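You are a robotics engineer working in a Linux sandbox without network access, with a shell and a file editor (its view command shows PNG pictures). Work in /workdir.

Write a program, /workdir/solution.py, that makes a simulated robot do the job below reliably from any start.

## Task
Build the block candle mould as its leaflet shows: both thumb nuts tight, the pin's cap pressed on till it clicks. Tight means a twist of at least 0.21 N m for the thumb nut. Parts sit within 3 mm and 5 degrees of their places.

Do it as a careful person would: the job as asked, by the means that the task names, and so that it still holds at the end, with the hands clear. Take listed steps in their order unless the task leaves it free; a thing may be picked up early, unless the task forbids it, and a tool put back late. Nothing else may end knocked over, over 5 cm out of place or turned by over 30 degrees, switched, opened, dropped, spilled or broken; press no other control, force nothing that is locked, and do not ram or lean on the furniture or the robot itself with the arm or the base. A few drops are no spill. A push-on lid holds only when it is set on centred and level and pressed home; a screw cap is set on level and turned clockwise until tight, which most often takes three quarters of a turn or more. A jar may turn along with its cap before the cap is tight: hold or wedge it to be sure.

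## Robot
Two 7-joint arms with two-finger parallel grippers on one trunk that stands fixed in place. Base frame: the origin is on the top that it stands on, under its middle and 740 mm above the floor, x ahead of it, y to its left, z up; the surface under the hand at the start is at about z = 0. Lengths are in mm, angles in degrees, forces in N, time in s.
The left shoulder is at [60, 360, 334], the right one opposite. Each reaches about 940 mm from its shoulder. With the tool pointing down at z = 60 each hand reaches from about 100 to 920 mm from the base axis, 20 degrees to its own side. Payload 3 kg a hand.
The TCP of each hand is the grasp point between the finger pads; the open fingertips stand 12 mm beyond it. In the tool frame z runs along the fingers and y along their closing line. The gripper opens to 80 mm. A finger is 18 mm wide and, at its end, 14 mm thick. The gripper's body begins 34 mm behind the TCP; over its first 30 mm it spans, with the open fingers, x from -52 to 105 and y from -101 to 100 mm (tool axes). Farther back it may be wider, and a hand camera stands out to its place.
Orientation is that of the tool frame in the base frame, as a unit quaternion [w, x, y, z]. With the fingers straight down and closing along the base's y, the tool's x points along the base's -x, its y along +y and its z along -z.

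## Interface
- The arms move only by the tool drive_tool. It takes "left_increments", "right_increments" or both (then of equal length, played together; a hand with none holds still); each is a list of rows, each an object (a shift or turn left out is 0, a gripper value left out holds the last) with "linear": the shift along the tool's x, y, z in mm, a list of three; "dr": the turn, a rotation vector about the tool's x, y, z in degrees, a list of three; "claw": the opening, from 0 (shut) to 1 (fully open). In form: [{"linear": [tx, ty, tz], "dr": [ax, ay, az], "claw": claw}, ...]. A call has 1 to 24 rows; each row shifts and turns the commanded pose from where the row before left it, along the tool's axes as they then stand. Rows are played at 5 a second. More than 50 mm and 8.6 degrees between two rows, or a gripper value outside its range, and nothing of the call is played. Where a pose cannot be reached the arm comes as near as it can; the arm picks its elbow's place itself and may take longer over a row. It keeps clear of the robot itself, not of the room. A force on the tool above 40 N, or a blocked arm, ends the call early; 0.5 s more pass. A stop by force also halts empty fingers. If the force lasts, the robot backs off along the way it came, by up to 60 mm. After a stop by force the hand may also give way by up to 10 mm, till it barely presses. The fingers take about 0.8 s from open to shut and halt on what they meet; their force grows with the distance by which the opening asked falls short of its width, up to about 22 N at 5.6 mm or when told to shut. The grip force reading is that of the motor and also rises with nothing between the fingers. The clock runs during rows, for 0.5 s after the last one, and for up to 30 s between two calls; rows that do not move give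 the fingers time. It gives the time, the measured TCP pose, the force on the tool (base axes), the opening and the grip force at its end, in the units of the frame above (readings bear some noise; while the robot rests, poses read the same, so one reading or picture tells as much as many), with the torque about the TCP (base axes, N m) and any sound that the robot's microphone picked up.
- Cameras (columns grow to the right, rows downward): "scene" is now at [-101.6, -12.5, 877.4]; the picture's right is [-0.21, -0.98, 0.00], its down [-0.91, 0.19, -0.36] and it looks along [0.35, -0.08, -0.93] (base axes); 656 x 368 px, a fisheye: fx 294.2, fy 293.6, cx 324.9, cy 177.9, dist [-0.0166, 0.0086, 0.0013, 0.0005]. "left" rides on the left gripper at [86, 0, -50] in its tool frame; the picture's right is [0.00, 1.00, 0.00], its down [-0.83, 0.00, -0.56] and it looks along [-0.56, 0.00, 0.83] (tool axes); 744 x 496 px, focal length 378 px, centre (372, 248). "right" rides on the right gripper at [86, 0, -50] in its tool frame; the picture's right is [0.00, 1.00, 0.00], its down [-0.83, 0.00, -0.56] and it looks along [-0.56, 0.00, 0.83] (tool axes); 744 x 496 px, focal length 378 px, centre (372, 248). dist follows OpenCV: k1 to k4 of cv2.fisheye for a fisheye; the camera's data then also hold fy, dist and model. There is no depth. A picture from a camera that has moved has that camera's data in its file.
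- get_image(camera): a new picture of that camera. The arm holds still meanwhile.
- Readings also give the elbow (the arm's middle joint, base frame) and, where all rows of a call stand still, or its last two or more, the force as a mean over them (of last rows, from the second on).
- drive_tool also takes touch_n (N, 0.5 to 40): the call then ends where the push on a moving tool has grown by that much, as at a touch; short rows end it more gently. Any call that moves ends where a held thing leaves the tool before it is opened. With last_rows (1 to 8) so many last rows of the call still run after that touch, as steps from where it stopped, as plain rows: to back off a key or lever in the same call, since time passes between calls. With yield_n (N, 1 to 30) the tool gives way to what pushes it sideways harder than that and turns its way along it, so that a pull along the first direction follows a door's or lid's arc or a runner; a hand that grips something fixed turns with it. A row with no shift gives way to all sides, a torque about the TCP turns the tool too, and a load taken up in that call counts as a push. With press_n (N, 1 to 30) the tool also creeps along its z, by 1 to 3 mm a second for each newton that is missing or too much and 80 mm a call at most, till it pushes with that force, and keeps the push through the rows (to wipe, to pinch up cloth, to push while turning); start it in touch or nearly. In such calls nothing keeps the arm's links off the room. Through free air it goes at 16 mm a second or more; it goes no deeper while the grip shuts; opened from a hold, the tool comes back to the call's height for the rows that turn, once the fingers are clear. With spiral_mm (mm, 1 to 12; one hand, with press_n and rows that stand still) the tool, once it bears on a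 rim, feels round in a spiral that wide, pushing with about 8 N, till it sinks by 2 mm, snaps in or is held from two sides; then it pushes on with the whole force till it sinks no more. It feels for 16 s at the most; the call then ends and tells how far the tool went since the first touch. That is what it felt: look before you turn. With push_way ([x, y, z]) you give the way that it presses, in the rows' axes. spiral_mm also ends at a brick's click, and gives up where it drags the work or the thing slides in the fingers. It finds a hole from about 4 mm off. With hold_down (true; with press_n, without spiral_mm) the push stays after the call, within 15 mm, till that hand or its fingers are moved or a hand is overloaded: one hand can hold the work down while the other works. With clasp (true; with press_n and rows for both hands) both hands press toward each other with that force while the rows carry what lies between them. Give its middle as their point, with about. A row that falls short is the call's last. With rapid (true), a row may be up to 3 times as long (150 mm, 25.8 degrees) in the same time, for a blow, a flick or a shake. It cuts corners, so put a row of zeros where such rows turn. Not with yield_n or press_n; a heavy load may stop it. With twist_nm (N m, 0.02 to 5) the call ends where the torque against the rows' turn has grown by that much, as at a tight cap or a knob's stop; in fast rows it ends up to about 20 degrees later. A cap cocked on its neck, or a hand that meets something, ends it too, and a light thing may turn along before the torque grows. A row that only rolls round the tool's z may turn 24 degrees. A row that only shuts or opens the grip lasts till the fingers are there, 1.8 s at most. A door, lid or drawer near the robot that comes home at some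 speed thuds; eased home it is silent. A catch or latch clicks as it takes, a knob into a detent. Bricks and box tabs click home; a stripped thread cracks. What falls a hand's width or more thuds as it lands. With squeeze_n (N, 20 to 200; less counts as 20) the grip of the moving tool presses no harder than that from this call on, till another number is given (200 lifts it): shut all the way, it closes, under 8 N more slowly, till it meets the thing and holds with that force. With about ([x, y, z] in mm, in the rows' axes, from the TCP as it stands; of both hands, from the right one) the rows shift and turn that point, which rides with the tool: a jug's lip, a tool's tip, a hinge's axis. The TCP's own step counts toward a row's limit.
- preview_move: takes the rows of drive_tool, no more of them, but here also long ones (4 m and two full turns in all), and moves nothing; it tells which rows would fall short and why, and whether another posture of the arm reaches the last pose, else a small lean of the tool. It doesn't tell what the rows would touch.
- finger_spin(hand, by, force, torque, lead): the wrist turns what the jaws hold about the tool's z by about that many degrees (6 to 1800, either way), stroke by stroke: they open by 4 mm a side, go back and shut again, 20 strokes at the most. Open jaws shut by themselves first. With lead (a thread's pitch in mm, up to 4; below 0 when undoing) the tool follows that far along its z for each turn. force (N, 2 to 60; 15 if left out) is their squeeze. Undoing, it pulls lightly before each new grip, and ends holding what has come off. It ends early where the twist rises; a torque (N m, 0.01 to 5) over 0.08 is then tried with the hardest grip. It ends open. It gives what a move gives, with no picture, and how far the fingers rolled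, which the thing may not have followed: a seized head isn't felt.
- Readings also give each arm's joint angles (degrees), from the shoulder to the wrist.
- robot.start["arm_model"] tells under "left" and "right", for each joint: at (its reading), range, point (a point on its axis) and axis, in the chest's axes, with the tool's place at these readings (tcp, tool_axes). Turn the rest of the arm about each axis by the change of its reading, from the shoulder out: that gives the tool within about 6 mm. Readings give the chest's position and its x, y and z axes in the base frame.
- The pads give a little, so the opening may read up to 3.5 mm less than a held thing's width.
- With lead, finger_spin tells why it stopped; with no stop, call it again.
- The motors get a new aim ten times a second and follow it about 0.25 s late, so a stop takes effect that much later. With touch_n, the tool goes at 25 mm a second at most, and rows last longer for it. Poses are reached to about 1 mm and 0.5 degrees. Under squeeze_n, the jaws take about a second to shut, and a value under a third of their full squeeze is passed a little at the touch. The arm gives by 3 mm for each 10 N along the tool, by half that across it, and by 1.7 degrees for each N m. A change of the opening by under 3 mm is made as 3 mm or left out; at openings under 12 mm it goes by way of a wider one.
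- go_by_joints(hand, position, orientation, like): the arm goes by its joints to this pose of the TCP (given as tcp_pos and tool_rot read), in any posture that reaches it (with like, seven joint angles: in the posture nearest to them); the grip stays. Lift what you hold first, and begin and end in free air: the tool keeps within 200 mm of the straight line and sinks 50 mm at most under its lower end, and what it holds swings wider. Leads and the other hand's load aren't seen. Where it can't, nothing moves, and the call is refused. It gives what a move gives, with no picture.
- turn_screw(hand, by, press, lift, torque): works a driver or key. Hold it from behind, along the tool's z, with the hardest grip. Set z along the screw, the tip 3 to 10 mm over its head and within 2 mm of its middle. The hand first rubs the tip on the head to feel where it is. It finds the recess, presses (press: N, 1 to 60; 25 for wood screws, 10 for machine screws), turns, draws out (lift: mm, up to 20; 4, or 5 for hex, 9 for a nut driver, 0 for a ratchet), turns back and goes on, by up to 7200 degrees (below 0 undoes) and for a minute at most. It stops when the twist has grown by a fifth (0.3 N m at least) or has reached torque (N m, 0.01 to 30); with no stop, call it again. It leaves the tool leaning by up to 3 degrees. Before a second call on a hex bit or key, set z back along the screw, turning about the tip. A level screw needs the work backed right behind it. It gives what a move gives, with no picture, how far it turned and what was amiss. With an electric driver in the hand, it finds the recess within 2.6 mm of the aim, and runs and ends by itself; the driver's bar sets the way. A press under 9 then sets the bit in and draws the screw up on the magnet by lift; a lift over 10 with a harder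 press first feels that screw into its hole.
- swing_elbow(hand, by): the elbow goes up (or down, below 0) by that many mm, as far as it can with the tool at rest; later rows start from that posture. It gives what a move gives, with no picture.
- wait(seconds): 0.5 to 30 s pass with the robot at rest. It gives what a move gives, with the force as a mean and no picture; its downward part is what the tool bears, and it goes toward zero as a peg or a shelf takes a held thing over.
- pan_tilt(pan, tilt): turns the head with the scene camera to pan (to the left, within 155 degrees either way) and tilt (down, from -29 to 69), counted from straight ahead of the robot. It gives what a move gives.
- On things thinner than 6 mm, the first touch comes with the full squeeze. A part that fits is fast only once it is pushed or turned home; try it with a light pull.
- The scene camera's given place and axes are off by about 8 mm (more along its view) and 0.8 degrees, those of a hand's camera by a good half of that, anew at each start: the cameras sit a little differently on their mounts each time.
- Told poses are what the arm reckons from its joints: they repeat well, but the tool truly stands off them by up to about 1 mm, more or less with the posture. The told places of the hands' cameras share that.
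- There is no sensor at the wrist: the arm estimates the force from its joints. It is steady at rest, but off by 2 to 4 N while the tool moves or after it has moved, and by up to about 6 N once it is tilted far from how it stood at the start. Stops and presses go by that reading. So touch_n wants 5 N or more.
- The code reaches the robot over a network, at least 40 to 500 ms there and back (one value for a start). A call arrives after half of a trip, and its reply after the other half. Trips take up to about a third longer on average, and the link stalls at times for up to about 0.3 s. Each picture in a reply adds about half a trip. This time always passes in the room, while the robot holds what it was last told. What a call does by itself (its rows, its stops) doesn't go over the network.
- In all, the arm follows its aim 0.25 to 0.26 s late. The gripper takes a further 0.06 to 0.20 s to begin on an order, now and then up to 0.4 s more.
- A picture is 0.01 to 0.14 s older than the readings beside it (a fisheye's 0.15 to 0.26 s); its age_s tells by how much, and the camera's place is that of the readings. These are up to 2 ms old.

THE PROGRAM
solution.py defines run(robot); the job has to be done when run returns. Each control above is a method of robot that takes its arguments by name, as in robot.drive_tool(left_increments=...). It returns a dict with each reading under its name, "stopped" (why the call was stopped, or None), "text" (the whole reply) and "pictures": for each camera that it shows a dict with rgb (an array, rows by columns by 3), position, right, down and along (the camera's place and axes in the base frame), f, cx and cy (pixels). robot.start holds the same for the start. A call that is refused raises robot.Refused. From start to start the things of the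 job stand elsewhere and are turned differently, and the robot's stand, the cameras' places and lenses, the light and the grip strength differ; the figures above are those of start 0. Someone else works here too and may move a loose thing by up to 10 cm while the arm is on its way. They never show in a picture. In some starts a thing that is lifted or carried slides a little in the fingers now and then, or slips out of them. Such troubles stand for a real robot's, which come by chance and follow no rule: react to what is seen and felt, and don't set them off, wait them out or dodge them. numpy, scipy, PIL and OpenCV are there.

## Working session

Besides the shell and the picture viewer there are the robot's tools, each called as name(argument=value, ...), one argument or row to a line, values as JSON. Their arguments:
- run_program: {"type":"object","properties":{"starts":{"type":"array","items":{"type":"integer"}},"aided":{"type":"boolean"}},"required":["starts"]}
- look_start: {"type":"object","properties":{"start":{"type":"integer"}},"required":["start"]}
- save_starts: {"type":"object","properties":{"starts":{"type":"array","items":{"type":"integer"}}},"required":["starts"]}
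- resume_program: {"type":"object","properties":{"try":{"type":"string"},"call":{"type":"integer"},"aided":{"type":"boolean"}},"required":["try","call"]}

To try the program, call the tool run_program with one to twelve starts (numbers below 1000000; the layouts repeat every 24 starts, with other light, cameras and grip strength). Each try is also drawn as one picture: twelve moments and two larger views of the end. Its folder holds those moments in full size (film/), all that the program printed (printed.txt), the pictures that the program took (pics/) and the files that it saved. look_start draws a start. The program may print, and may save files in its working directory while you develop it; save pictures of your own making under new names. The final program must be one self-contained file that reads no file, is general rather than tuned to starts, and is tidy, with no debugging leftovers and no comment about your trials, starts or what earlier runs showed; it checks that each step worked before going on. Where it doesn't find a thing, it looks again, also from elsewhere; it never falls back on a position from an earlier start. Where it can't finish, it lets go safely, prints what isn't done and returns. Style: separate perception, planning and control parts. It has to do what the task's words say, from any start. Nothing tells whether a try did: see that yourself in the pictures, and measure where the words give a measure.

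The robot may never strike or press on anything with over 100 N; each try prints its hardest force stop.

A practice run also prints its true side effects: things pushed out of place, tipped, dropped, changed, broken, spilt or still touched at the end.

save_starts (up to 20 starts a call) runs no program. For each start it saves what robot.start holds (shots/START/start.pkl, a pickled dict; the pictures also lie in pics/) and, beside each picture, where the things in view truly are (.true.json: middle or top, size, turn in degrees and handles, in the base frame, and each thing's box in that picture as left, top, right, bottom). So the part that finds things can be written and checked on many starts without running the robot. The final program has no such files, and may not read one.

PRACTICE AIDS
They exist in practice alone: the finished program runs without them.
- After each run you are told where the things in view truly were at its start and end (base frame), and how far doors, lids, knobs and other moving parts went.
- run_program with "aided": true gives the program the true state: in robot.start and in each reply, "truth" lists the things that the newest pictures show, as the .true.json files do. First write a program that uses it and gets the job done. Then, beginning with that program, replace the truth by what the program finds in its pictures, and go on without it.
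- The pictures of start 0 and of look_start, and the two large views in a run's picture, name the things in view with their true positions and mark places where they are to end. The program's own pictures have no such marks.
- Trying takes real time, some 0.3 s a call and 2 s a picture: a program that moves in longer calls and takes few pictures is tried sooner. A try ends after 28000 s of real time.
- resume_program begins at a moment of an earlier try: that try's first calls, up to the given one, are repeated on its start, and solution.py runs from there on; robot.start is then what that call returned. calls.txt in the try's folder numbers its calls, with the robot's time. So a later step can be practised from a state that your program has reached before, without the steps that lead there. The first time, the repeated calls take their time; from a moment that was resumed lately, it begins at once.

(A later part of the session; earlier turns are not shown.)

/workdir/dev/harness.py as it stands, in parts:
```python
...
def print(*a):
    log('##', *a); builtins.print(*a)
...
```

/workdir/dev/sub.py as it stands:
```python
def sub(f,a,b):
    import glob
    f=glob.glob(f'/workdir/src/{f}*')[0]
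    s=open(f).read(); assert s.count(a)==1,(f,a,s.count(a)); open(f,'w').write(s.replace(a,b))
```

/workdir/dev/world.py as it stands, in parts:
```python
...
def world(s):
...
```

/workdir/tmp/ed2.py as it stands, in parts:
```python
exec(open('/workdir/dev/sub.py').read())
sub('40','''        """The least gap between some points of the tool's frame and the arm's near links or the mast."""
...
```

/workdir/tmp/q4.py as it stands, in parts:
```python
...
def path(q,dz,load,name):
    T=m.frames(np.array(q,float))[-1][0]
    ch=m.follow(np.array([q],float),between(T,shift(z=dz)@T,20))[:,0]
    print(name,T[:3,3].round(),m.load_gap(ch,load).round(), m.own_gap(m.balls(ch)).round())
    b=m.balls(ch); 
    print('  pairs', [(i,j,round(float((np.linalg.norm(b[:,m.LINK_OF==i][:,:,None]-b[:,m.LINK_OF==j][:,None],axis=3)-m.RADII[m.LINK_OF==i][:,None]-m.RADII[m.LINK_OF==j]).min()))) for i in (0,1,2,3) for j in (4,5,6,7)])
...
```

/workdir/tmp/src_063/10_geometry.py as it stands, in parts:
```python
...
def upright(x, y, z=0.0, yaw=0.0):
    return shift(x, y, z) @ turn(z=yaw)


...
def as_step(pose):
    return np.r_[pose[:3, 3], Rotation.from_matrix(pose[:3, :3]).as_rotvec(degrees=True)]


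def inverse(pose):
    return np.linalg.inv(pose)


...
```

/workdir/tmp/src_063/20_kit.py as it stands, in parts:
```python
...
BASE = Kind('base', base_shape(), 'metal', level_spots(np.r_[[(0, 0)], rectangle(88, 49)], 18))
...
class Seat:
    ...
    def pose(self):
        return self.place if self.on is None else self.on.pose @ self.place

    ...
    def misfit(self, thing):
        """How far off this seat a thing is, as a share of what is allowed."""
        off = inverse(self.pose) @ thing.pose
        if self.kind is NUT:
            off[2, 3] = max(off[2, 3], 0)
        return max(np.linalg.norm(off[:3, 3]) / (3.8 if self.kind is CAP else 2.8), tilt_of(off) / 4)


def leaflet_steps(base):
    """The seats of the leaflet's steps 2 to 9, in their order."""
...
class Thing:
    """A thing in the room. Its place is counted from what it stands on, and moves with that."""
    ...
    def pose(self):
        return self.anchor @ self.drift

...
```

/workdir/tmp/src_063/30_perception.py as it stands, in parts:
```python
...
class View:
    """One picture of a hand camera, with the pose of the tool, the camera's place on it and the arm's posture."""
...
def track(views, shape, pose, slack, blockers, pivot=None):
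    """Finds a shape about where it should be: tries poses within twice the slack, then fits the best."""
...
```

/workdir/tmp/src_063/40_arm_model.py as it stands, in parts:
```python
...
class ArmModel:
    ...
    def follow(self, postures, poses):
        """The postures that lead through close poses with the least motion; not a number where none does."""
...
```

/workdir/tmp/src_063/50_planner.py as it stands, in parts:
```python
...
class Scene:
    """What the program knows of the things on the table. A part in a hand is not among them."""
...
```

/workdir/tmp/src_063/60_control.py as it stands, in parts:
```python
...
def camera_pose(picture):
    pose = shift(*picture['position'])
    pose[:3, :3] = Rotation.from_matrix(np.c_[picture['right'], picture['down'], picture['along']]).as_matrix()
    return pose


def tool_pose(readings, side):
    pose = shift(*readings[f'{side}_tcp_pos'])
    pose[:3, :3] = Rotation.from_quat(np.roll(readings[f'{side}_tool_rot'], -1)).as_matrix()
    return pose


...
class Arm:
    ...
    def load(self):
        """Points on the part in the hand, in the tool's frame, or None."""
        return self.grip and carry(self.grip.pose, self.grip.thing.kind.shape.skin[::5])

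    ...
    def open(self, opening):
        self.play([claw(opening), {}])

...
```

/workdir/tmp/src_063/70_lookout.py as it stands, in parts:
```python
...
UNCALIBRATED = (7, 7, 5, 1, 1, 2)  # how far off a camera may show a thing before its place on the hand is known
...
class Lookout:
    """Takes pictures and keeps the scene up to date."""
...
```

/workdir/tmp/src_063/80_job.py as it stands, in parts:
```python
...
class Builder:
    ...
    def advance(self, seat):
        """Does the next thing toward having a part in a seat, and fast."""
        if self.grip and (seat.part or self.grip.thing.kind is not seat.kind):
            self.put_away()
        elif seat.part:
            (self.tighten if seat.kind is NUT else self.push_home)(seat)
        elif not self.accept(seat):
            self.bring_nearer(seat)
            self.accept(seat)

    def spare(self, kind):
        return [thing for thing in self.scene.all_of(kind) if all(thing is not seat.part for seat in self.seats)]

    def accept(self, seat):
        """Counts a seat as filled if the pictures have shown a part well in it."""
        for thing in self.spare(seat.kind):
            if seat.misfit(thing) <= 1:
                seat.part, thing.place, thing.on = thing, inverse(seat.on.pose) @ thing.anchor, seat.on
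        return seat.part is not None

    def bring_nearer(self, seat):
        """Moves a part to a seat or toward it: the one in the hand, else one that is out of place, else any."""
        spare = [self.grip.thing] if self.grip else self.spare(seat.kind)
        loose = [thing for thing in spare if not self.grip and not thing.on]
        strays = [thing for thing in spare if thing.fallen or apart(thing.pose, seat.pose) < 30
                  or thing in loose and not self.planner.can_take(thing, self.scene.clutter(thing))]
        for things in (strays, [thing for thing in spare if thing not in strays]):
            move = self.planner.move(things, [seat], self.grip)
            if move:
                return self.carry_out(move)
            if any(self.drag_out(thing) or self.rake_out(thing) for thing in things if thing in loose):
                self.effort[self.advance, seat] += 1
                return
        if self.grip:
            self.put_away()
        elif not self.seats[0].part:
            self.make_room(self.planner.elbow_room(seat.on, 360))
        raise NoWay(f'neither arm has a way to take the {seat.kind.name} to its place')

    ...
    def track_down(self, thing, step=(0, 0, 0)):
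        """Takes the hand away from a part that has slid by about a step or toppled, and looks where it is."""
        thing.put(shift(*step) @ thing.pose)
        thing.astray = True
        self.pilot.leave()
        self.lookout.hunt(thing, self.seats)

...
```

```bash
cd /workdir && cat > tmp/m2.py <<'EOF'
import sys,glob,cv2,numpy as np,os
d=sys.argv[1]; lo,hi,n=map(int,sys.argv[2:5])
fs=sorted([f for f in glob.glob(f'runs/{d}/pics/*_right.png')+glob.glob(f'runs/{d}/pics/*_left.png') if lo<=int(os.path.basename(f).split('_')[0])<=hi],key=lambda f:int(os.path.basename(f).split('_')[0]))
print([os.path.basename(f)[:-4] for f in fs])
if len(fs)>n: fs=[fs[int(i)] for i in np.linspace(0,len(fs)-1,n)]
ims=[]
for f in fs:
    im=cv2.resize(cv2.imread(f),None,fx=.55,fy=.55,interpolation=cv2.INTER_AREA); cv2.putText(im,os.path.basename(f)[:-4],(4,16),0,.55,(0,255,255),2); ims.append(im)
while len(ims)%4: ims.append(ims[0]*0)
cv2.imwrite(sys.argv[5],np.vstack([np.hstack(ims[i:i+4]) for i in range(0,len(ims),4)]))
EOF
python3 tmp/m2.py 063_start135 440 600 16 tmp/m.png; python3 tmp/m2.py 063_start143 345 400 12 tmp/m3.png; sed -n '430,593p' runs/063_start135/calls.txt | awk '{printf "%s:%s:%s ", $1,$2,substr($4,1,3)}'; cat runs/063_start135/printed.txt | head -3
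```

```text
['446_right', '449_right', '451_right', '457_right', '462_right', '464_right', '466_right', '468_right', '481_right', '483_right', '489_right', '491_right', '493_right', '500_right', '505_right', '507_right', '509_right', '511_right', '525_right', '528_right', '533_right', '535_right', '537_right', '539_right', '557_right', '560_right', '564_right', '566_right', '568_right', '571_right', '584_right', '587_right', '591_right', '594_right', '596_right', '598_right']
['347_right', '349_right', '358_right', '361_right', '364_right', '368_right', '371_right', '374_right', '380_left', '383_left', '386_left', '390_left', '394_left', '397_left']
430:769.9:dri 431:775.0:dri 432:776.2:dri 433:780.1:dri 434:781.8:dri 435:781.9:get 436:784.0:dri 437:784.1:get 438:788.0:dri 439:792.7:go_ 440:795.9:go_ 441:796.8:dri 442:796.9:pre 443:797.1:get 444:801.3:dri 445:801.5:get 446:803.6:dri 447:803.8:get 448:806.8:dri 449:808.3:dri 450:810.1:dri 451:811.8:dri 452:814.5:dri 453:814.6:get 454:819.2:go_ 455:823.6:go_ 456:824.5:dri 457:824.6:pre 458:824.8:get 459:827.6:dri 460:827.8:get 461:830.6:dri 462:830.8:get 463:833.0:dri 464:833.1:get 465:835.6:dri 466:837.2:dri 467:838.9:dri 468:840.2:dri 469:841.0:dri 470:858.1:dri 471:859.6:dri 472:860.6:dri 473:862.3:dri 474:864.2:dri 475:867.2:go_ 476:868.1:dri 477:868.3:get 478:870.8:go_ 479:871.6:dri 480:871.8:get 481:875.8:go_ 482:878.1:go_ 483:879.0:dri 484:879.1:pre 485:879.3:get 486:882.5:dri 487:882.7:get 488:885.9:dri 489:886.1:get 490:888.9:dri 491:889.1:get 492:892.4:dri 493:894.1:dri 494:895.8:dri 495:897.4:dri 496:899.1:dri 497:900.8:dri 498:902.4:dri 499:903.7:dri 500:904.8:dri 501:921.8:dri 502:923.3:dri 503:924.3:dri 504:926.0:dri 505:927.9:dri 506:930.8:go_ 507:931.7:dri 508:931.9:get 509:935.0:go_ 510:935.8:dri 511:936.0:get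 512:941.3:go_ 513:942.2:dri 514:942.4:pre 515:942.5:get 516:945.8:dri 517:945.9:get 518:949.3:dri 519:949.5:get 520:952.0:dri 521:952.2:get 522:955.2:dri 523:956.9:dri 524:958.8:dri 525:960.0:dri 526:961.1:dri 527:978.1:dri 528:979.6:dri 529:980.7:dri 530:982.3:dri 531:985.0:dri 532:987.9:go_ 533:988.8:dri 534:988.9:get 535:992.1:go_ 536:992.9:dri 537:993.1:get 538:999.5:go_ 539:1000.4:dri 540:1000.5:pre 541:1000.7:get 542:1003.7:dri 543:1003.9:get 544:1007.3:dri 545:1007.4:get 546:1009.9:dri 547:1010.0:get 548:1013.0:dri 549:1014.6:dri 550:1016.3:dri 551:1018.0:dri 552:1019.4:dri 553:1020.5:dri 554:1037.4:dri 555:1038.8:dri 556:1039.9:dri 557:1041.6:dri 558:1043.4:dri 559:1046.4:go_ 560:1047.2:dri 561:1047.4:get 562:1049.9:go_ 563:1050.8:dri 564:1051.0:get 565:1055.3:go_ 566:1057.8:go_ 567:1058.7:dri 568:1058.8:pre 569:1059.0:get 570:1062.5:dri 571:1062.6:get 572:1066.6:dri 573:1066.8:get 574:1069.9:dri 575:1070.0:get 576:1072.8:dri 577:1074.1:dri 578:1079.1:dri 579:1080.4:dri 580:1084.1:dri 581:1085.9:dri 582:1086.1:get 583:1088.1:dri 584:1088.3:get 585:1092.2:go_ 586:1094.2:go_ 587:1095.1:dri 588:1095.2:get 589:1097.4:go_ 590:1098.3:dri 591:1098.4:get 592:1103.6:go_ Trouble: the fingers closed to 43 mm on the pad.
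Trouble: the fluted wall is held up at the mouth of its place.
Trouble: the fluted wall is held up at the mouth of its place.
```

View /workdir/tmp/m.png

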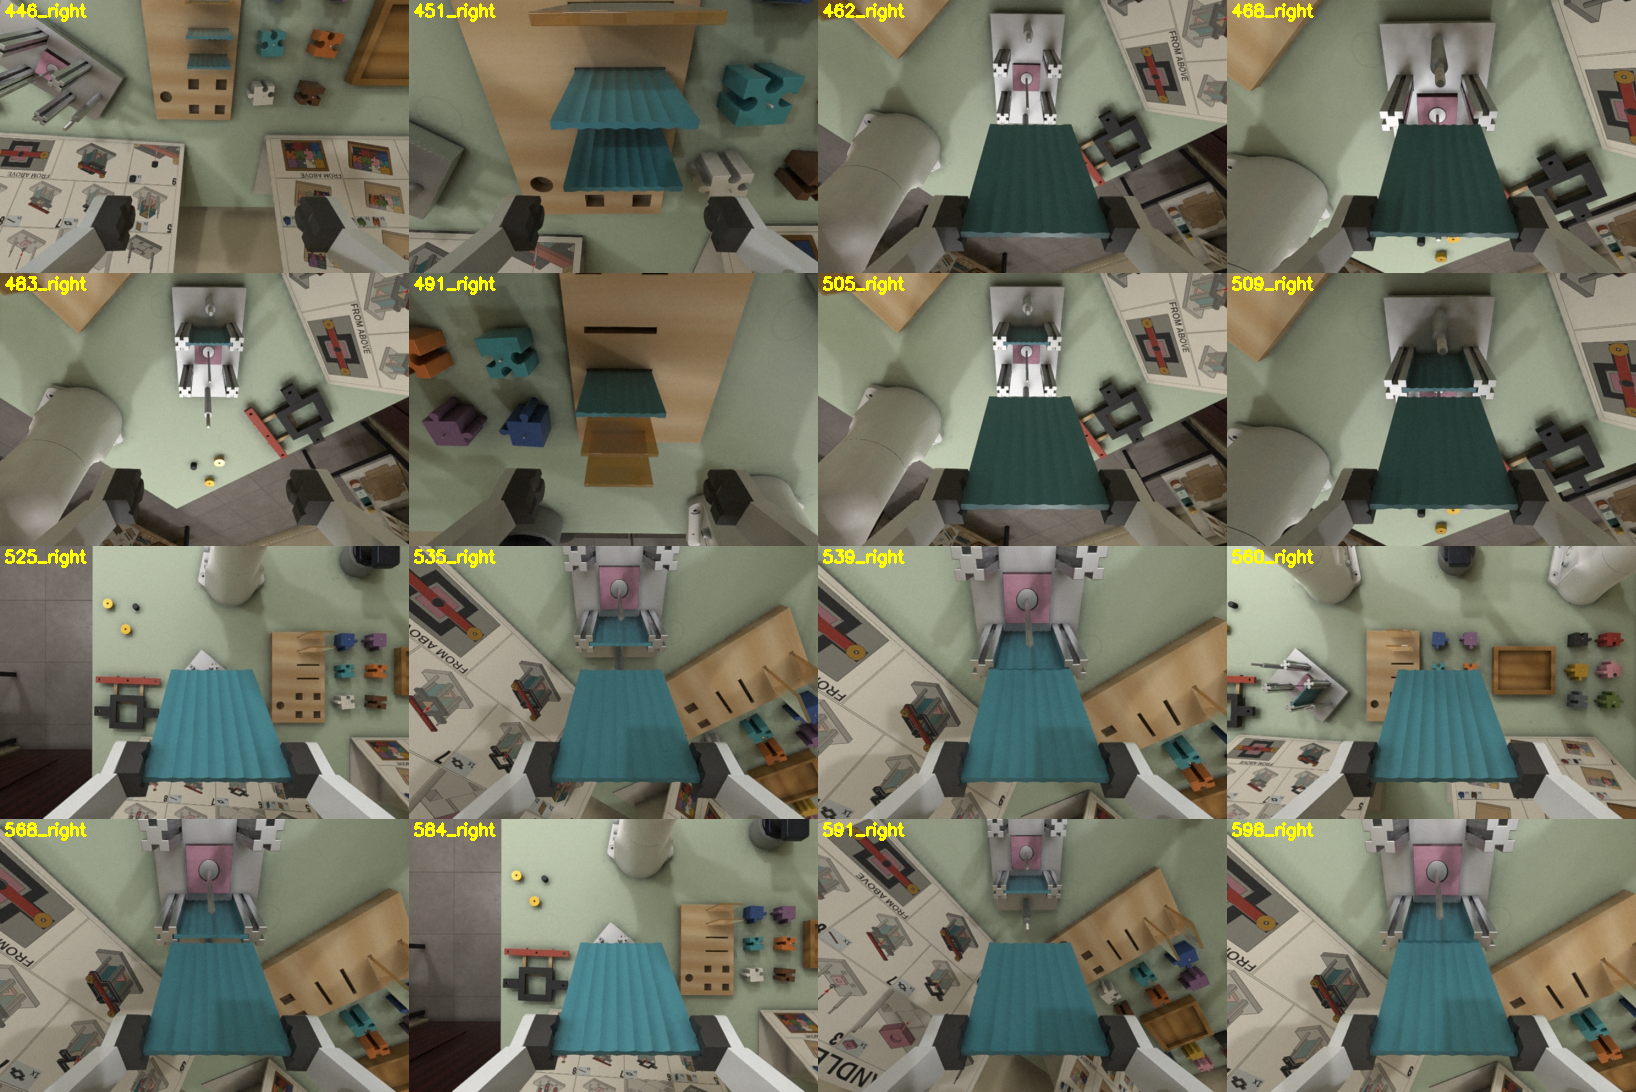

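View /workdir/tmp/m3.png

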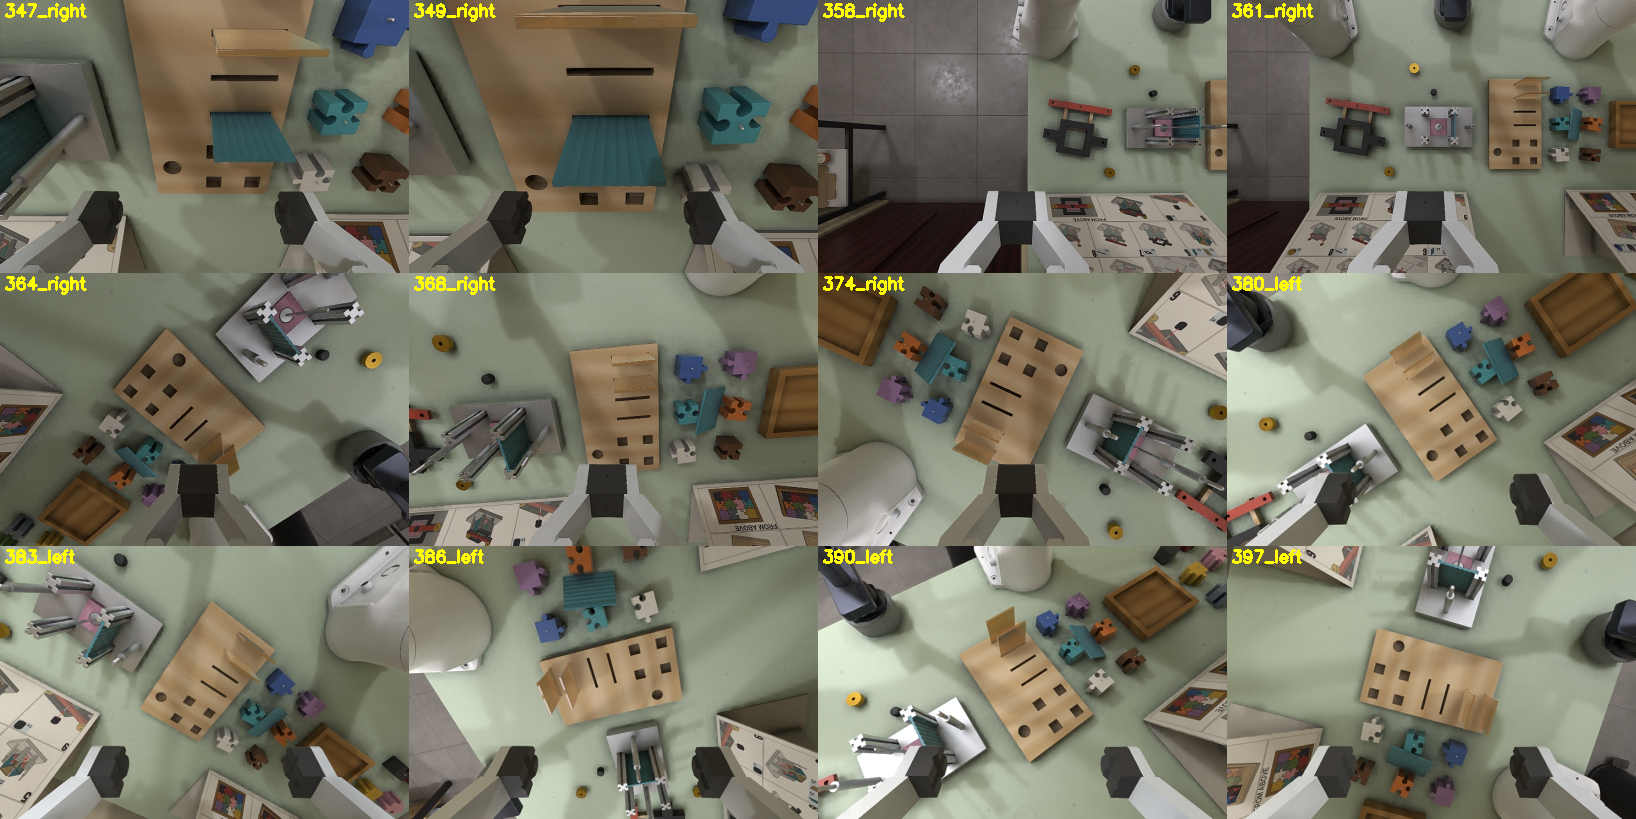

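```bash
cd /workdir && sed -n '/^class Thing/,$p' src/20_kit.py | head -45; sed -n '/^class Seat/,/^def /p' src/20_kit.py; sed -n '/^def find_again/,/^def /p;/^def track/,/^def /p' src/30_perception.py; cat > tmp/r135.py <<'EOF'
exec(open('/workdir/dev/world.py').read()); import os
def log(*a): print(*a)
d='/workdir/runs/063_start135'
def pic(n,side='right'):
    j=json.load(open(f'{d}/pics/{n:03d}_{side}.json')); j['rgb']=cv2.imread(f'{d}/pics/{n:03d}_{side}.png')[:,:,::-1]; return j
j0=pic(0); st=pickle.load(open('/workdir/shots/0/start.pkl','rb')); told=inverse(tool_pose(st,'right'))@camera_pose(st['pictures']['right'])
def view(n): j=pic(n); return View(j,camera_pose(j)@inverse(told),told,70)
for ns in ((483,481),(481,),(483,),(525,528),(557,560),(584,587)):
    V=[view(n) for n in ns]
    b=track(V,BASE.shape,upright(364,-406,0,-129),UNCALIBRATED,[]); base=Thing(BASE,b.pose); S=Scene(); S.things=[base]; seats=leaflet_steps(base)
    for s in seats[:6]: S.things.append(Thing(s.kind,s.place,base))
    s=min(seats[6:8],key=lambda s:np.linalg.norm(s.pose[:2,3]-[388,-379])); w=Thing(s.kind,s.place,base); S.things.append(w)
    r=Lookout(S,None,None).follow(V,w)
    print(ns,round(b.support,2),r,as_step(inverse(s.pose)@w.pose).round(1),round(s.misfit(w),2))
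EOF
OMP_NUM_THREADS=1 timeout 100 python3 tmp/r135.py
```

```text
class Thing:
    """A thing in the room. Its place is counted from what it stands on, and moves with that."""
    kind: Kind
    place: np.ndarray
    on: object = None
    drift: np.ndarray = field(default_factory=shift)  # how far off its place the latest pictures show it
    astray: bool = False  # whether it has to be looked for

    @property
    def anchor(self):
        return self.place if self.on is None else self.on.pose @ self.place

    @property
    def pose(self):
        return self.anchor @ self.drift

    @property
    def middle(self):
        return carry(self.pose, [0, 0, self.kind.height / 2])

    @property
    def fallen(self):
        return self.on is None and tilt_of(self.place) > 1

    @property
    def overturned(self):
        """Whether it is a low part that lies on its side or on its head."""
        return self.kind.steepest == 180 and tilt_of(self.pose) > 45

    def moved(self, step):
        """Its like, a step away."""
        return Thing(self.kind, shift(*step) @ self.pose)

    def put(self, pose, on=None):
        self.place, self.on, self.drift = pose if on is None else inverse(on.pose) @ pose, on, shift()


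def hand_solids(opening):
    """Boxes that fill the gripper and its camera, in the tool frame; the first six are the fingers."""
    fingers = [box(half, np.sort(side * (opening / 2 + np.array(out))), span) for side in (1, -1)
               for half, out, span in ((9, (0, 14), (-10, 12)), (10.5, (0, 21), (-22, -10)),
                                       (10.5, (0, 27), (-35, -22)))]
    return np.array([*fingers, box(22, 101, (-103, -34)), box((-52, -22), 16, (-76, -38)),
                     box((76, 117), 14, (-80, -41)), box((22, 100), 14, (-103, -66)),
                     box(30, 98, (-150, -103)), box(45, 45, (-170, -100))])
class Seat:
    """Where a part belongs on another, and through what depth it is guided on its way down."""
    kind: Kind
    place: np.ndarray
    depth: float
    on: object = None
    drops: tuple = (0,)  # the heights above its place at which it may be let go
    guides: list = field(default_factory=list)  # the seats of the parts whose tops lead it in
    tilt: float = None  # for a spot on the table where a fallen part is tipped over: the tilt that it is to end at
    sweep: np.ndarray = None  # for a spot where a part serves as a rake: the level step that it then goes through
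    part: object = None  # what sits in it
    fast: bool = False  # whether that is screwed tight or has clicked home
    strokes: int = 0  # through how many strokes a nut has run down freely

    @property
    def pose(self):
        return self.place if self.on is None else self.on.pose @ self.place

    @property
    def mouth(self):
        """Its pose, moved as far as the tops of its guides stand off their own places."""
        if not self.guides:
            return self.pose
        tops = [[0, 0, guide.kind.height] for guide in self.guides]
        due = np.array([carry(guide.pose, top) for guide, top in zip(self.guides, tops)])[:, :2] @ [1, 1j]
        seen = np.array([carry(guide.part.pose, top) for guide, top in zip(self.guides, tops)])[:, :2] @ [1, 1j]
        off = (seen - due).mean()
        yaw = np.angle((seen[-1] - seen[0]) * np.conj(due[-1] - due[0]), deg=True) if len(due) > 1 else 0
        return shift(off.real, off.imag) @ self.pose @ turn(z=yaw)

    @property
    def done(self):
        return self.part is not None and (self.fast or self.kind not in (NUT, CAP))

    def misfit(self, thing):
        """How far off this seat a thing is, as a share of what is allowed."""
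        off = inverse(self.pose) @ thing.pose
        if self.kind is NUT:
            off[2, 3] = max(off[2, 3], 0)
        return max(np.linalg.norm(off[:3, 3]) / (3.8 if self.kind is CAP else 2.8), tilt_of(off) / 4)


def leaflet_steps(base):
def track(views, shape, pose, slack, blockers, pivot=None):
    """Finds a shape about where it should be: tries poses within twice the slack, then fits the best."""
    pivot = pose if pivot is None else pivot
    corners = carry(inverse(pivot) @ pose, shape.corners)
    levers = np.radians([np.linalg.norm(np.delete(corners, axis, 1), axis=1).max() for axis in range(3)])
    spans = 2 * np.r_[slack[:3], levers * slack[3:]]
    grain = max(2.5 * np.linalg.norm(views[-1].eye - pose[:3, 3]) / views[-1].focal, spans.max() / 6.1)
    template = Template(views, shape, pose, grain, blockers)
    shifts, trials = lattice(grain, *spans[:3]) @ pivot[:3, :3].T, []
    for swing in lattice(grain, *spans[3:]):
        turned = pivot @ turn(*swing / levers) @ inverse(pivot) @ pose
        merit = template.merit(turned, shifts)
        merit -= 0.02 * (np.linalg.norm(shifts, axis=1) + np.linalg.norm(swing)) / spans.max()
        trials.append((merit.max(), shift(*shifts[merit.argmax()]) @ turned))
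    starts = [pose, *(start for _, start in sorted(trials, key=lambda trial: -trial[0])[:2])]
    return best_of(fit(views, shape, start, pivot, slack, blockers, (6, 4, 3, 2, 1.5, 1.5)) for start in starts)


def find_again(views, shape, pose, slack, wide_slack, blockers):
def find_again(views, shape, pose, slack, wide_slack, blockers):
    """Tracks a shape that should not have moved. Gives the sighting and whether it clearly did move."""
    steady = track(views, shape, pose, slack, blockers)
    if steady.support < 0.85:
        moved = track(views, shape, pose, wide_slack, blockers)
        if moved.support > steady.support + 0.15:
            return moved, True
    return steady, False


class Grip:
    """A part in a hand, and what the hand's pictures show of how it sits there."""
    FIRM, SLID = (0.2, 0.6, 0.2, 0.5, 0.1, 0.5), (0.6, 0.6, 1, 0.5, 1.5, 0.5)  # slacks in the tool's axes

    def __init__(self, side, thing, hold, pose, opening):
        self.side, self.thing, self.planned, self.opening = side, thing, hold, opening
        squared = as_step(pose @ hold.pose) * [1, 0, 1, 0, 1, 0]  # the pads centre the part and square it up
        self.pose = self.anchor = nudge(squared) @ inverse(hold.pose)
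        self.stops = 0  # how often the part has stopped above its place
        self.squash = np.diag([1, opening / hold.width if thing.kind is PAD else 1, 1, 1])

    @property
    def hold(self):
        if self.planned.rough or is_near(self.planned.pose, inverse(self.pose), 1.5, 1.5):
            return self.planned
        return Hold(inverse(self.pose), self.planned.width)

    def watch(self, view):
        """Fits the part to a picture of its hand. Gives the picture for looking past the part."""
        shape, frame = self.thing.kind.shape, view.tool @ self.squash
        steady = track([view], shape, frame @ self.anchor, self.FIRM, (), view.tool)
        seen = self.slipped(view, steady) or steady
        if seen.support > 0.4:
            self.pose = inverse(frame) @ seen.pose
            self.pose[:3, :3] = Rotation.from_matrix(self.pose[:3, :3]).as_matrix()
            if seen is not steady:
                log('  SLID', as_step(self.pose @ inverse(self.anchor)))
                self.anchor = self.pose
        return view.past(view.tool @ self.pose, shape.solids)

    def slipped(self, view, steady):
        """A sighting of the part slid down or swung between the pads, if that fits a picture clearly better."""
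        shape, hinge, skin = self.thing.kind.shape, view.tool[:3, 1], carry(self.anchor, self.thing.kind.shape.skin)
        down = unit(hinge[2] * hinge - UP + 0.01 * view.tool[:3, 2])
        depth = np.clip(14 - skin[np.abs(skin[:, 0]) < 12, 2].min(initial=4), 0, 26)
        steps = lattice(1, 4, 0, 26)
        steps = steps[(steps[:, 2] >= -7) & (steps[:, 2] <= depth)]
        shifts = steps @ [np.cross(hinge, down), hinge, down]
        oddness = 0.012 * np.abs(steps[:, 0]) + np.maximum(0.002 * steps[:, 2], -0.012 * steps[:, 2])
        template, trials = Template([view], shape, shift(*down * depth / 3) @ steady.pose, 1.4, (), 160), []
        for swing in lattice(min(np.degrees(1.4 / np.linalg.norm(skin, axis=1).max()), 3), 32)[:, 0]:
            swung, odd = view.tool @ turn(y=swing) @ inverse(view.tool) @ steady.pose, oddness + 0.002 * abs(swing)
            merit = template.merit(swung, shifts) - odd
            trials += [(merit[k], np.r_[steps[k], swing / 2], shift(*shifts[k]) @ swung, odd[k])
                       for k in np.argsort(-merit)[:3]]

        def worth(seen):
            return (seen.support * min(1, seen.points / 40) + template.merit(seen.pose, np.zeros((1, 3)))[0]) / 2

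        best, most, tried = None, worth(steady) + 0.04, []
        for _, step, start, odd in sorted(trials, key=lambda trial: -trial[0]):
            if len(tried) < 5 and all(np.abs(step - other).max() > 2 for other in tried):
                tried.append(step)
                seen = fit([view], shape, start, view.tool, self.SLID, (), (3, 2, 1.5, 1.5))
                if worth(seen) - odd > most:
                    best, most = seen, worth(seen) - odd
        return best


def calibration(views, poses, strays):
(483, 481) 0.74 True [ 0.   0.1 -0.   0.2  0.   0.1] 0.04
(481,) 0.66 True [ 0.  -0.3 -0.1  0.2  0.  -0. ] 0.11
(483,) 0.82 True [-0.1 -0.  -0.  -0.  -0.1 -0. ] 0.05
(525, 528) 0.56 True [ 0.  -0.4 -0.1  0.1  0.  -0. ] 0.14
(557, 560) 0.57 True [-0.   0.  -0.  -0.1 -0.   0. ] 0.02
(584, 587) 0.54 True [-0.1 -0.   0.  -0.1 -0.   0. ] 0.04
```

```bash
cd /workdir && cat > tmp/e.py <<'EOF'
exec(open('/workdir/dev/sub.py').read())
sub('80','''            self.bring_nearer(seat)
            self.accept(seat)
''','''            self.bring_nearer(seat)
            if not self.accept(seat) and (thing := self.lodger(seat)):
                self.track_down(thing)
''')
sub('80','''    def accept(self, seat):
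        """Counts a seat as filled if the pictures have shown a part well in it."""
        for thing in self.spare(seat.kind):
            if seat.misfit(thing) <= 1:
''','''    def lodger(self, seat):
        """A part that stands in a seat but does not count as being in its place, or None."""
        return next((thing for thing in self.spare(seat.kind) if thing.on is seat.on and seat.misfit(thing) < 4), None)

    def accept(self, seat, misfit=1.0):
        """Counts a seat as filled if the pictures have shown a part well in it."""
        for thing in self.spare(seat.kind):
            if seat.misfit(thing) <= misfit:
''')
sub('80','''                self.effort[self.advance, seat] += 1
                return
''','''                self.effort[self.advance, seat] += 1
                return
            if not self.grip and self.lodger(seat) and self.accept(seat, 4):
                return print(f'The {seat.kind.name} seems a little off its place, where no hand can take it again.')
''')
EOF
python3 tmp/e.py; python3 tmp/m2.py 063_start138 405 600 20 tmp/m.png; sed -n '/^class Ground/,/^def /p' src/30_perception.py; python3 tmp/m2.py 063_start143 398 500 8 tmp/m3.png
```

```text
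['407_right', '410_right', '413_right', '416_right', '420_right', '423_right', '426_right', '430_right', '433_right', '437_right', '441_right', '448_right', '452_right', '457_right', '466_right', '469_right', '472_right', '475_right', '479_right', '484_right', '489_right', '493_right', '497_right', '500_right', '503_right', '506_right']
class Ground:
    """The heights of the known things around a point of the table."""
    GRAIN, CELLS, WINDOW = 2.0, 300, 175

    def __init__(self, middle, supports):
        self.middle, heights = middle, np.zeros(self.CELLS ** 2, np.float32)
        self.corner = middle - self.GRAIN * self.CELLS / 2
        for pose, solids in supports:
            points = carry(pose, np.concatenate([box_skin(solid, 0.7 * self.GRAIN) for solid in solids]))
            points = points[np.abs(points - middle)[:, :2].max(axis=1) < self.GRAIN * (self.CELLS / 2 - 1)]
            np.maximum.at(heights, self._cells(points - self.corner), points[:, 2])
        self.heights = cv2.erode(heights.reshape(self.CELLS, -1), np.ones((3, 3)))

    def _cells(self, steps):
        return np.round(steps[:, :2] / self.GRAIN).astype(int) @ [self.CELLS, 1]

    def resting(self, shape, pose, shifts):
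        """Level shifts, each raised till the shape just rests on the ground."""
        skin = carry(pose, shape.skin)
        skin = skin[np.argsort(skin[:, 2])]
        underside = skin[np.unique(skin[:, :2] // 6 @ [1, 1000], return_index=True)[1]]
        cells = self._cells(underside - self.corner)[:, None] + self._cells(shifts)
        rises = self.heights.take(cells, mode='clip') - np.float32(underside[:, 2:])
        return np.c_[shifts[:, :2], rises.max(axis=0)]

    def find(self, views, kind, shape, yaw, blockers):
        """Sightings of a thing that lies anyhow on this ground, the likeliest first."""
        reach = np.hypot(kind.girth, kind.height / 2)
        grain = np.clip(reach / 8, 3, 6)
        step, spin_step = np.minimum(np.degrees(1.5 * grain / np.array([reach, kind.girth])), 30)
        window, column, trials = lattice(grain, self.WINDOW, self.WINDOW, 0), np.outer(np.arange(2, 150, 4), UP), []
        tint = np.mean([view.sample(view.painted(kind.paint), column + self.middle, window) for view in views], axis=0)
        window = window[cKDTree(window[tint.max(axis=1) > 0.45]).query(window)[0] < reach]
        for pose in (shift(*self.middle) @ pose for pose in attitudes(kind, yaw, step, spin_step)):
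            shifts = self.resting(kind.shape, pose, window)
            trials.append((pose, shifts[paint_merit(views, kind, pose, shifts) >= 0.4]))
        trials = [(pose, lattice(grain / 2, *[grain / 2] * 3))
                  for pose in likely_poses(views, shape, trials, grain, (), 999, 36)[:120]]
        lean, spin = step / 2 if kind.steepest else 0.05, spin_step / 2 if kind.period else 0.01
        slack = np.array([*[grain / 2] * 3, lean, lean, spin])
        for pose in likely_poses(views, shape, trials, 0.7 * grain, blockers)[:16]:
            seen = track(views, shape, pose, slack, blockers, pose @ shift(z=kind.height / 2))
            gap = abs(self.resting(kind.shape, seen.pose, np.zeros((1, 3)))[0, 2])
            seen.support *= 1 - np.clip(gap - 1, 0, 5) / 20
            yield seen


class Table:
    """Where pictures from above show the table top bare, and where something covers it."""
    GRAIN, CORNER, CELLS = 3.0, np.array([-90.0, -870.0]), (250, 460)

    def __init__(self, views):
        self.views = views
        grid = np.dstack([np.indices(self.CELLS).transpose(1, 2, 0) * self.GRAIN + self.CORNER,
                          np.zeros(self.CELLS)])
        before_robot = (np.abs(grid[..., :2] - [280, -80]) < [200, 380]).all(axis=2)
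        bare = np.zeros(self.CELLS, np.uint8)
        for view in views:
            cells = view.cells(grid)
            tint = np.log(cv2.blur(view.rgb, (3, 3))[cells] + 1) @ [[-0.5, 0.5], [1, 0], [-0.5, -0.5]]
            seen = ~view.blind[cells]
            sample = tint[seen & before_robot]
            green, warm = np.median(sample[sample[:, 0] > np.percentile(sample[:, 0], 45)], axis=0)
            bare |= seen & (np.abs(tint - [1.3 * green, warm]) < [0.78 * green, 0.07]).all(axis=2)
        _, labels, stats, _ = cv2.connectedComponentsWithStats(cv2.morphologyEx(bare, cv2.MORPH_OPEN, np.ones((3, 3))))
        bare = np.uint8((labels > 0) & (stats[labels, cv2.CC_STAT_AREA] > 1000))
        top = cv2.fillConvexPoly(np.zeros_like(bare), cv2.convexHull(cv2.findNonZero(bare)), 1)
        self.points, self.covered = grid[top > 0], grid[top > bare]
        self._room = cv2.distanceTransform(bare, cv2.DIST_L2, 5) * self.GRAIN

    def room(self, points):
        """How far the table is bare around each point."""
        cells = np.clip((points[..., :2] - self.CORNER) / self.GRAIN + 0.5, 0, np.subtract(self.CELLS, 1)).astype(int)
        return self._room[cells[..., 0], cells[..., 1]]

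    def strangers(self, clutter):
        """Points on whatever covers the table ahead of the robot's feet, away from the known things."""
        ahead = self.points[np.abs(self.points[:, 0] - 320) < 140]
        bare = self.room(ahead) > 0
        points = ahead[~bare & (ahead[:, 1] > ahead[bare, 1].min() + 15)]
        return points[clutter.distance(points) > 40][::2] + [0, 0, 36]

    def find(self, kind, blockers, where=None, yaws=None):
        """Sightings of a kind that lies by itself on the table, best first."""
        grain = self.GRAIN * (2 if np.ptp(kind.shape.corners, axis=0).max() > 150 else 1)
        small = kind.girth < 20  # such a thing may pass for bare table, whose colour it mirrors
        where, trials = (self.points if small else self.covered) if where is None else where, []
        where = where[((where[:, :2] - self.CORNER) % grain == 0).all(axis=1)]
        rest = shift(*-carry(kind.rest, kind.spots[0])[:2]) @ kind.rest
        step = np.degrees(1.5 * grain / np.linalg.norm(carry(rest, kind.shape.skin)[:, :2], axis=1).max())
        for yaw in np.arange(*(yaws or (0, kind.period or 1)), step):
            pose, shifts = turn(z=yaw) @ rest, where
            for spot in () if small else carry(pose, kind.spots):
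                shifts = shifts[self.room(shifts + spot) <= 2 * self.GRAIN]
            shifts = shifts[self._apartness(kind, pose, shifts) >= 0.3]
            trials.append((pose, shifts[paint_merit(self.views, kind, pose, shifts) >= 0.45]))
        found = []
        for pose in likely_poses(self.views, kind.shape, trials, grain, blockers)[:8]:
            seen = credit(self.views, kind, fit(self.views, kind.shape, pose, shift(*pose[:3, 3]), LYING, blockers))
            alone = self._apartness(kind, seen.pose)[0]
            seen.support *= min(1, 0.5 + alone) if kind.girth > 40 else min(1, 0.06 + alone) ** 2
            found.append(seen)
        return sorted(found, key=lambda seen: -seen.support)

    def _apartness(self, kind, pose, shifts=np.zeros((1, 3))):
        """The share of a band around a thing in which the table is bare."""
        corners = carry(pose, kind.shape.corners)[:, :2].astype(np.float32)
        middle, size, angle = cv2.minAreaRect(corners)
        band = cv2.boxPoints((middle, np.add(size, 18), angle))
        sides = np.roll(band, -1, axis=0) - band
        counts = np.round(16 * np.linalg.norm(sides, axis=1) / np.linalg.norm(sides, axis=1).sum())
        band = np.concatenate([corner + np.outer(np.arange(0.5, count) / count, side)
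                               for corner, side, count in zip(band, sides, counts)])
        return (self.room(band + shifts[:, None, :2]) > 0).mean(axis=1)
['401_left', '404_left', '407_left', '412_left', '414_left', '416_left', '428_right', '431_right']
```

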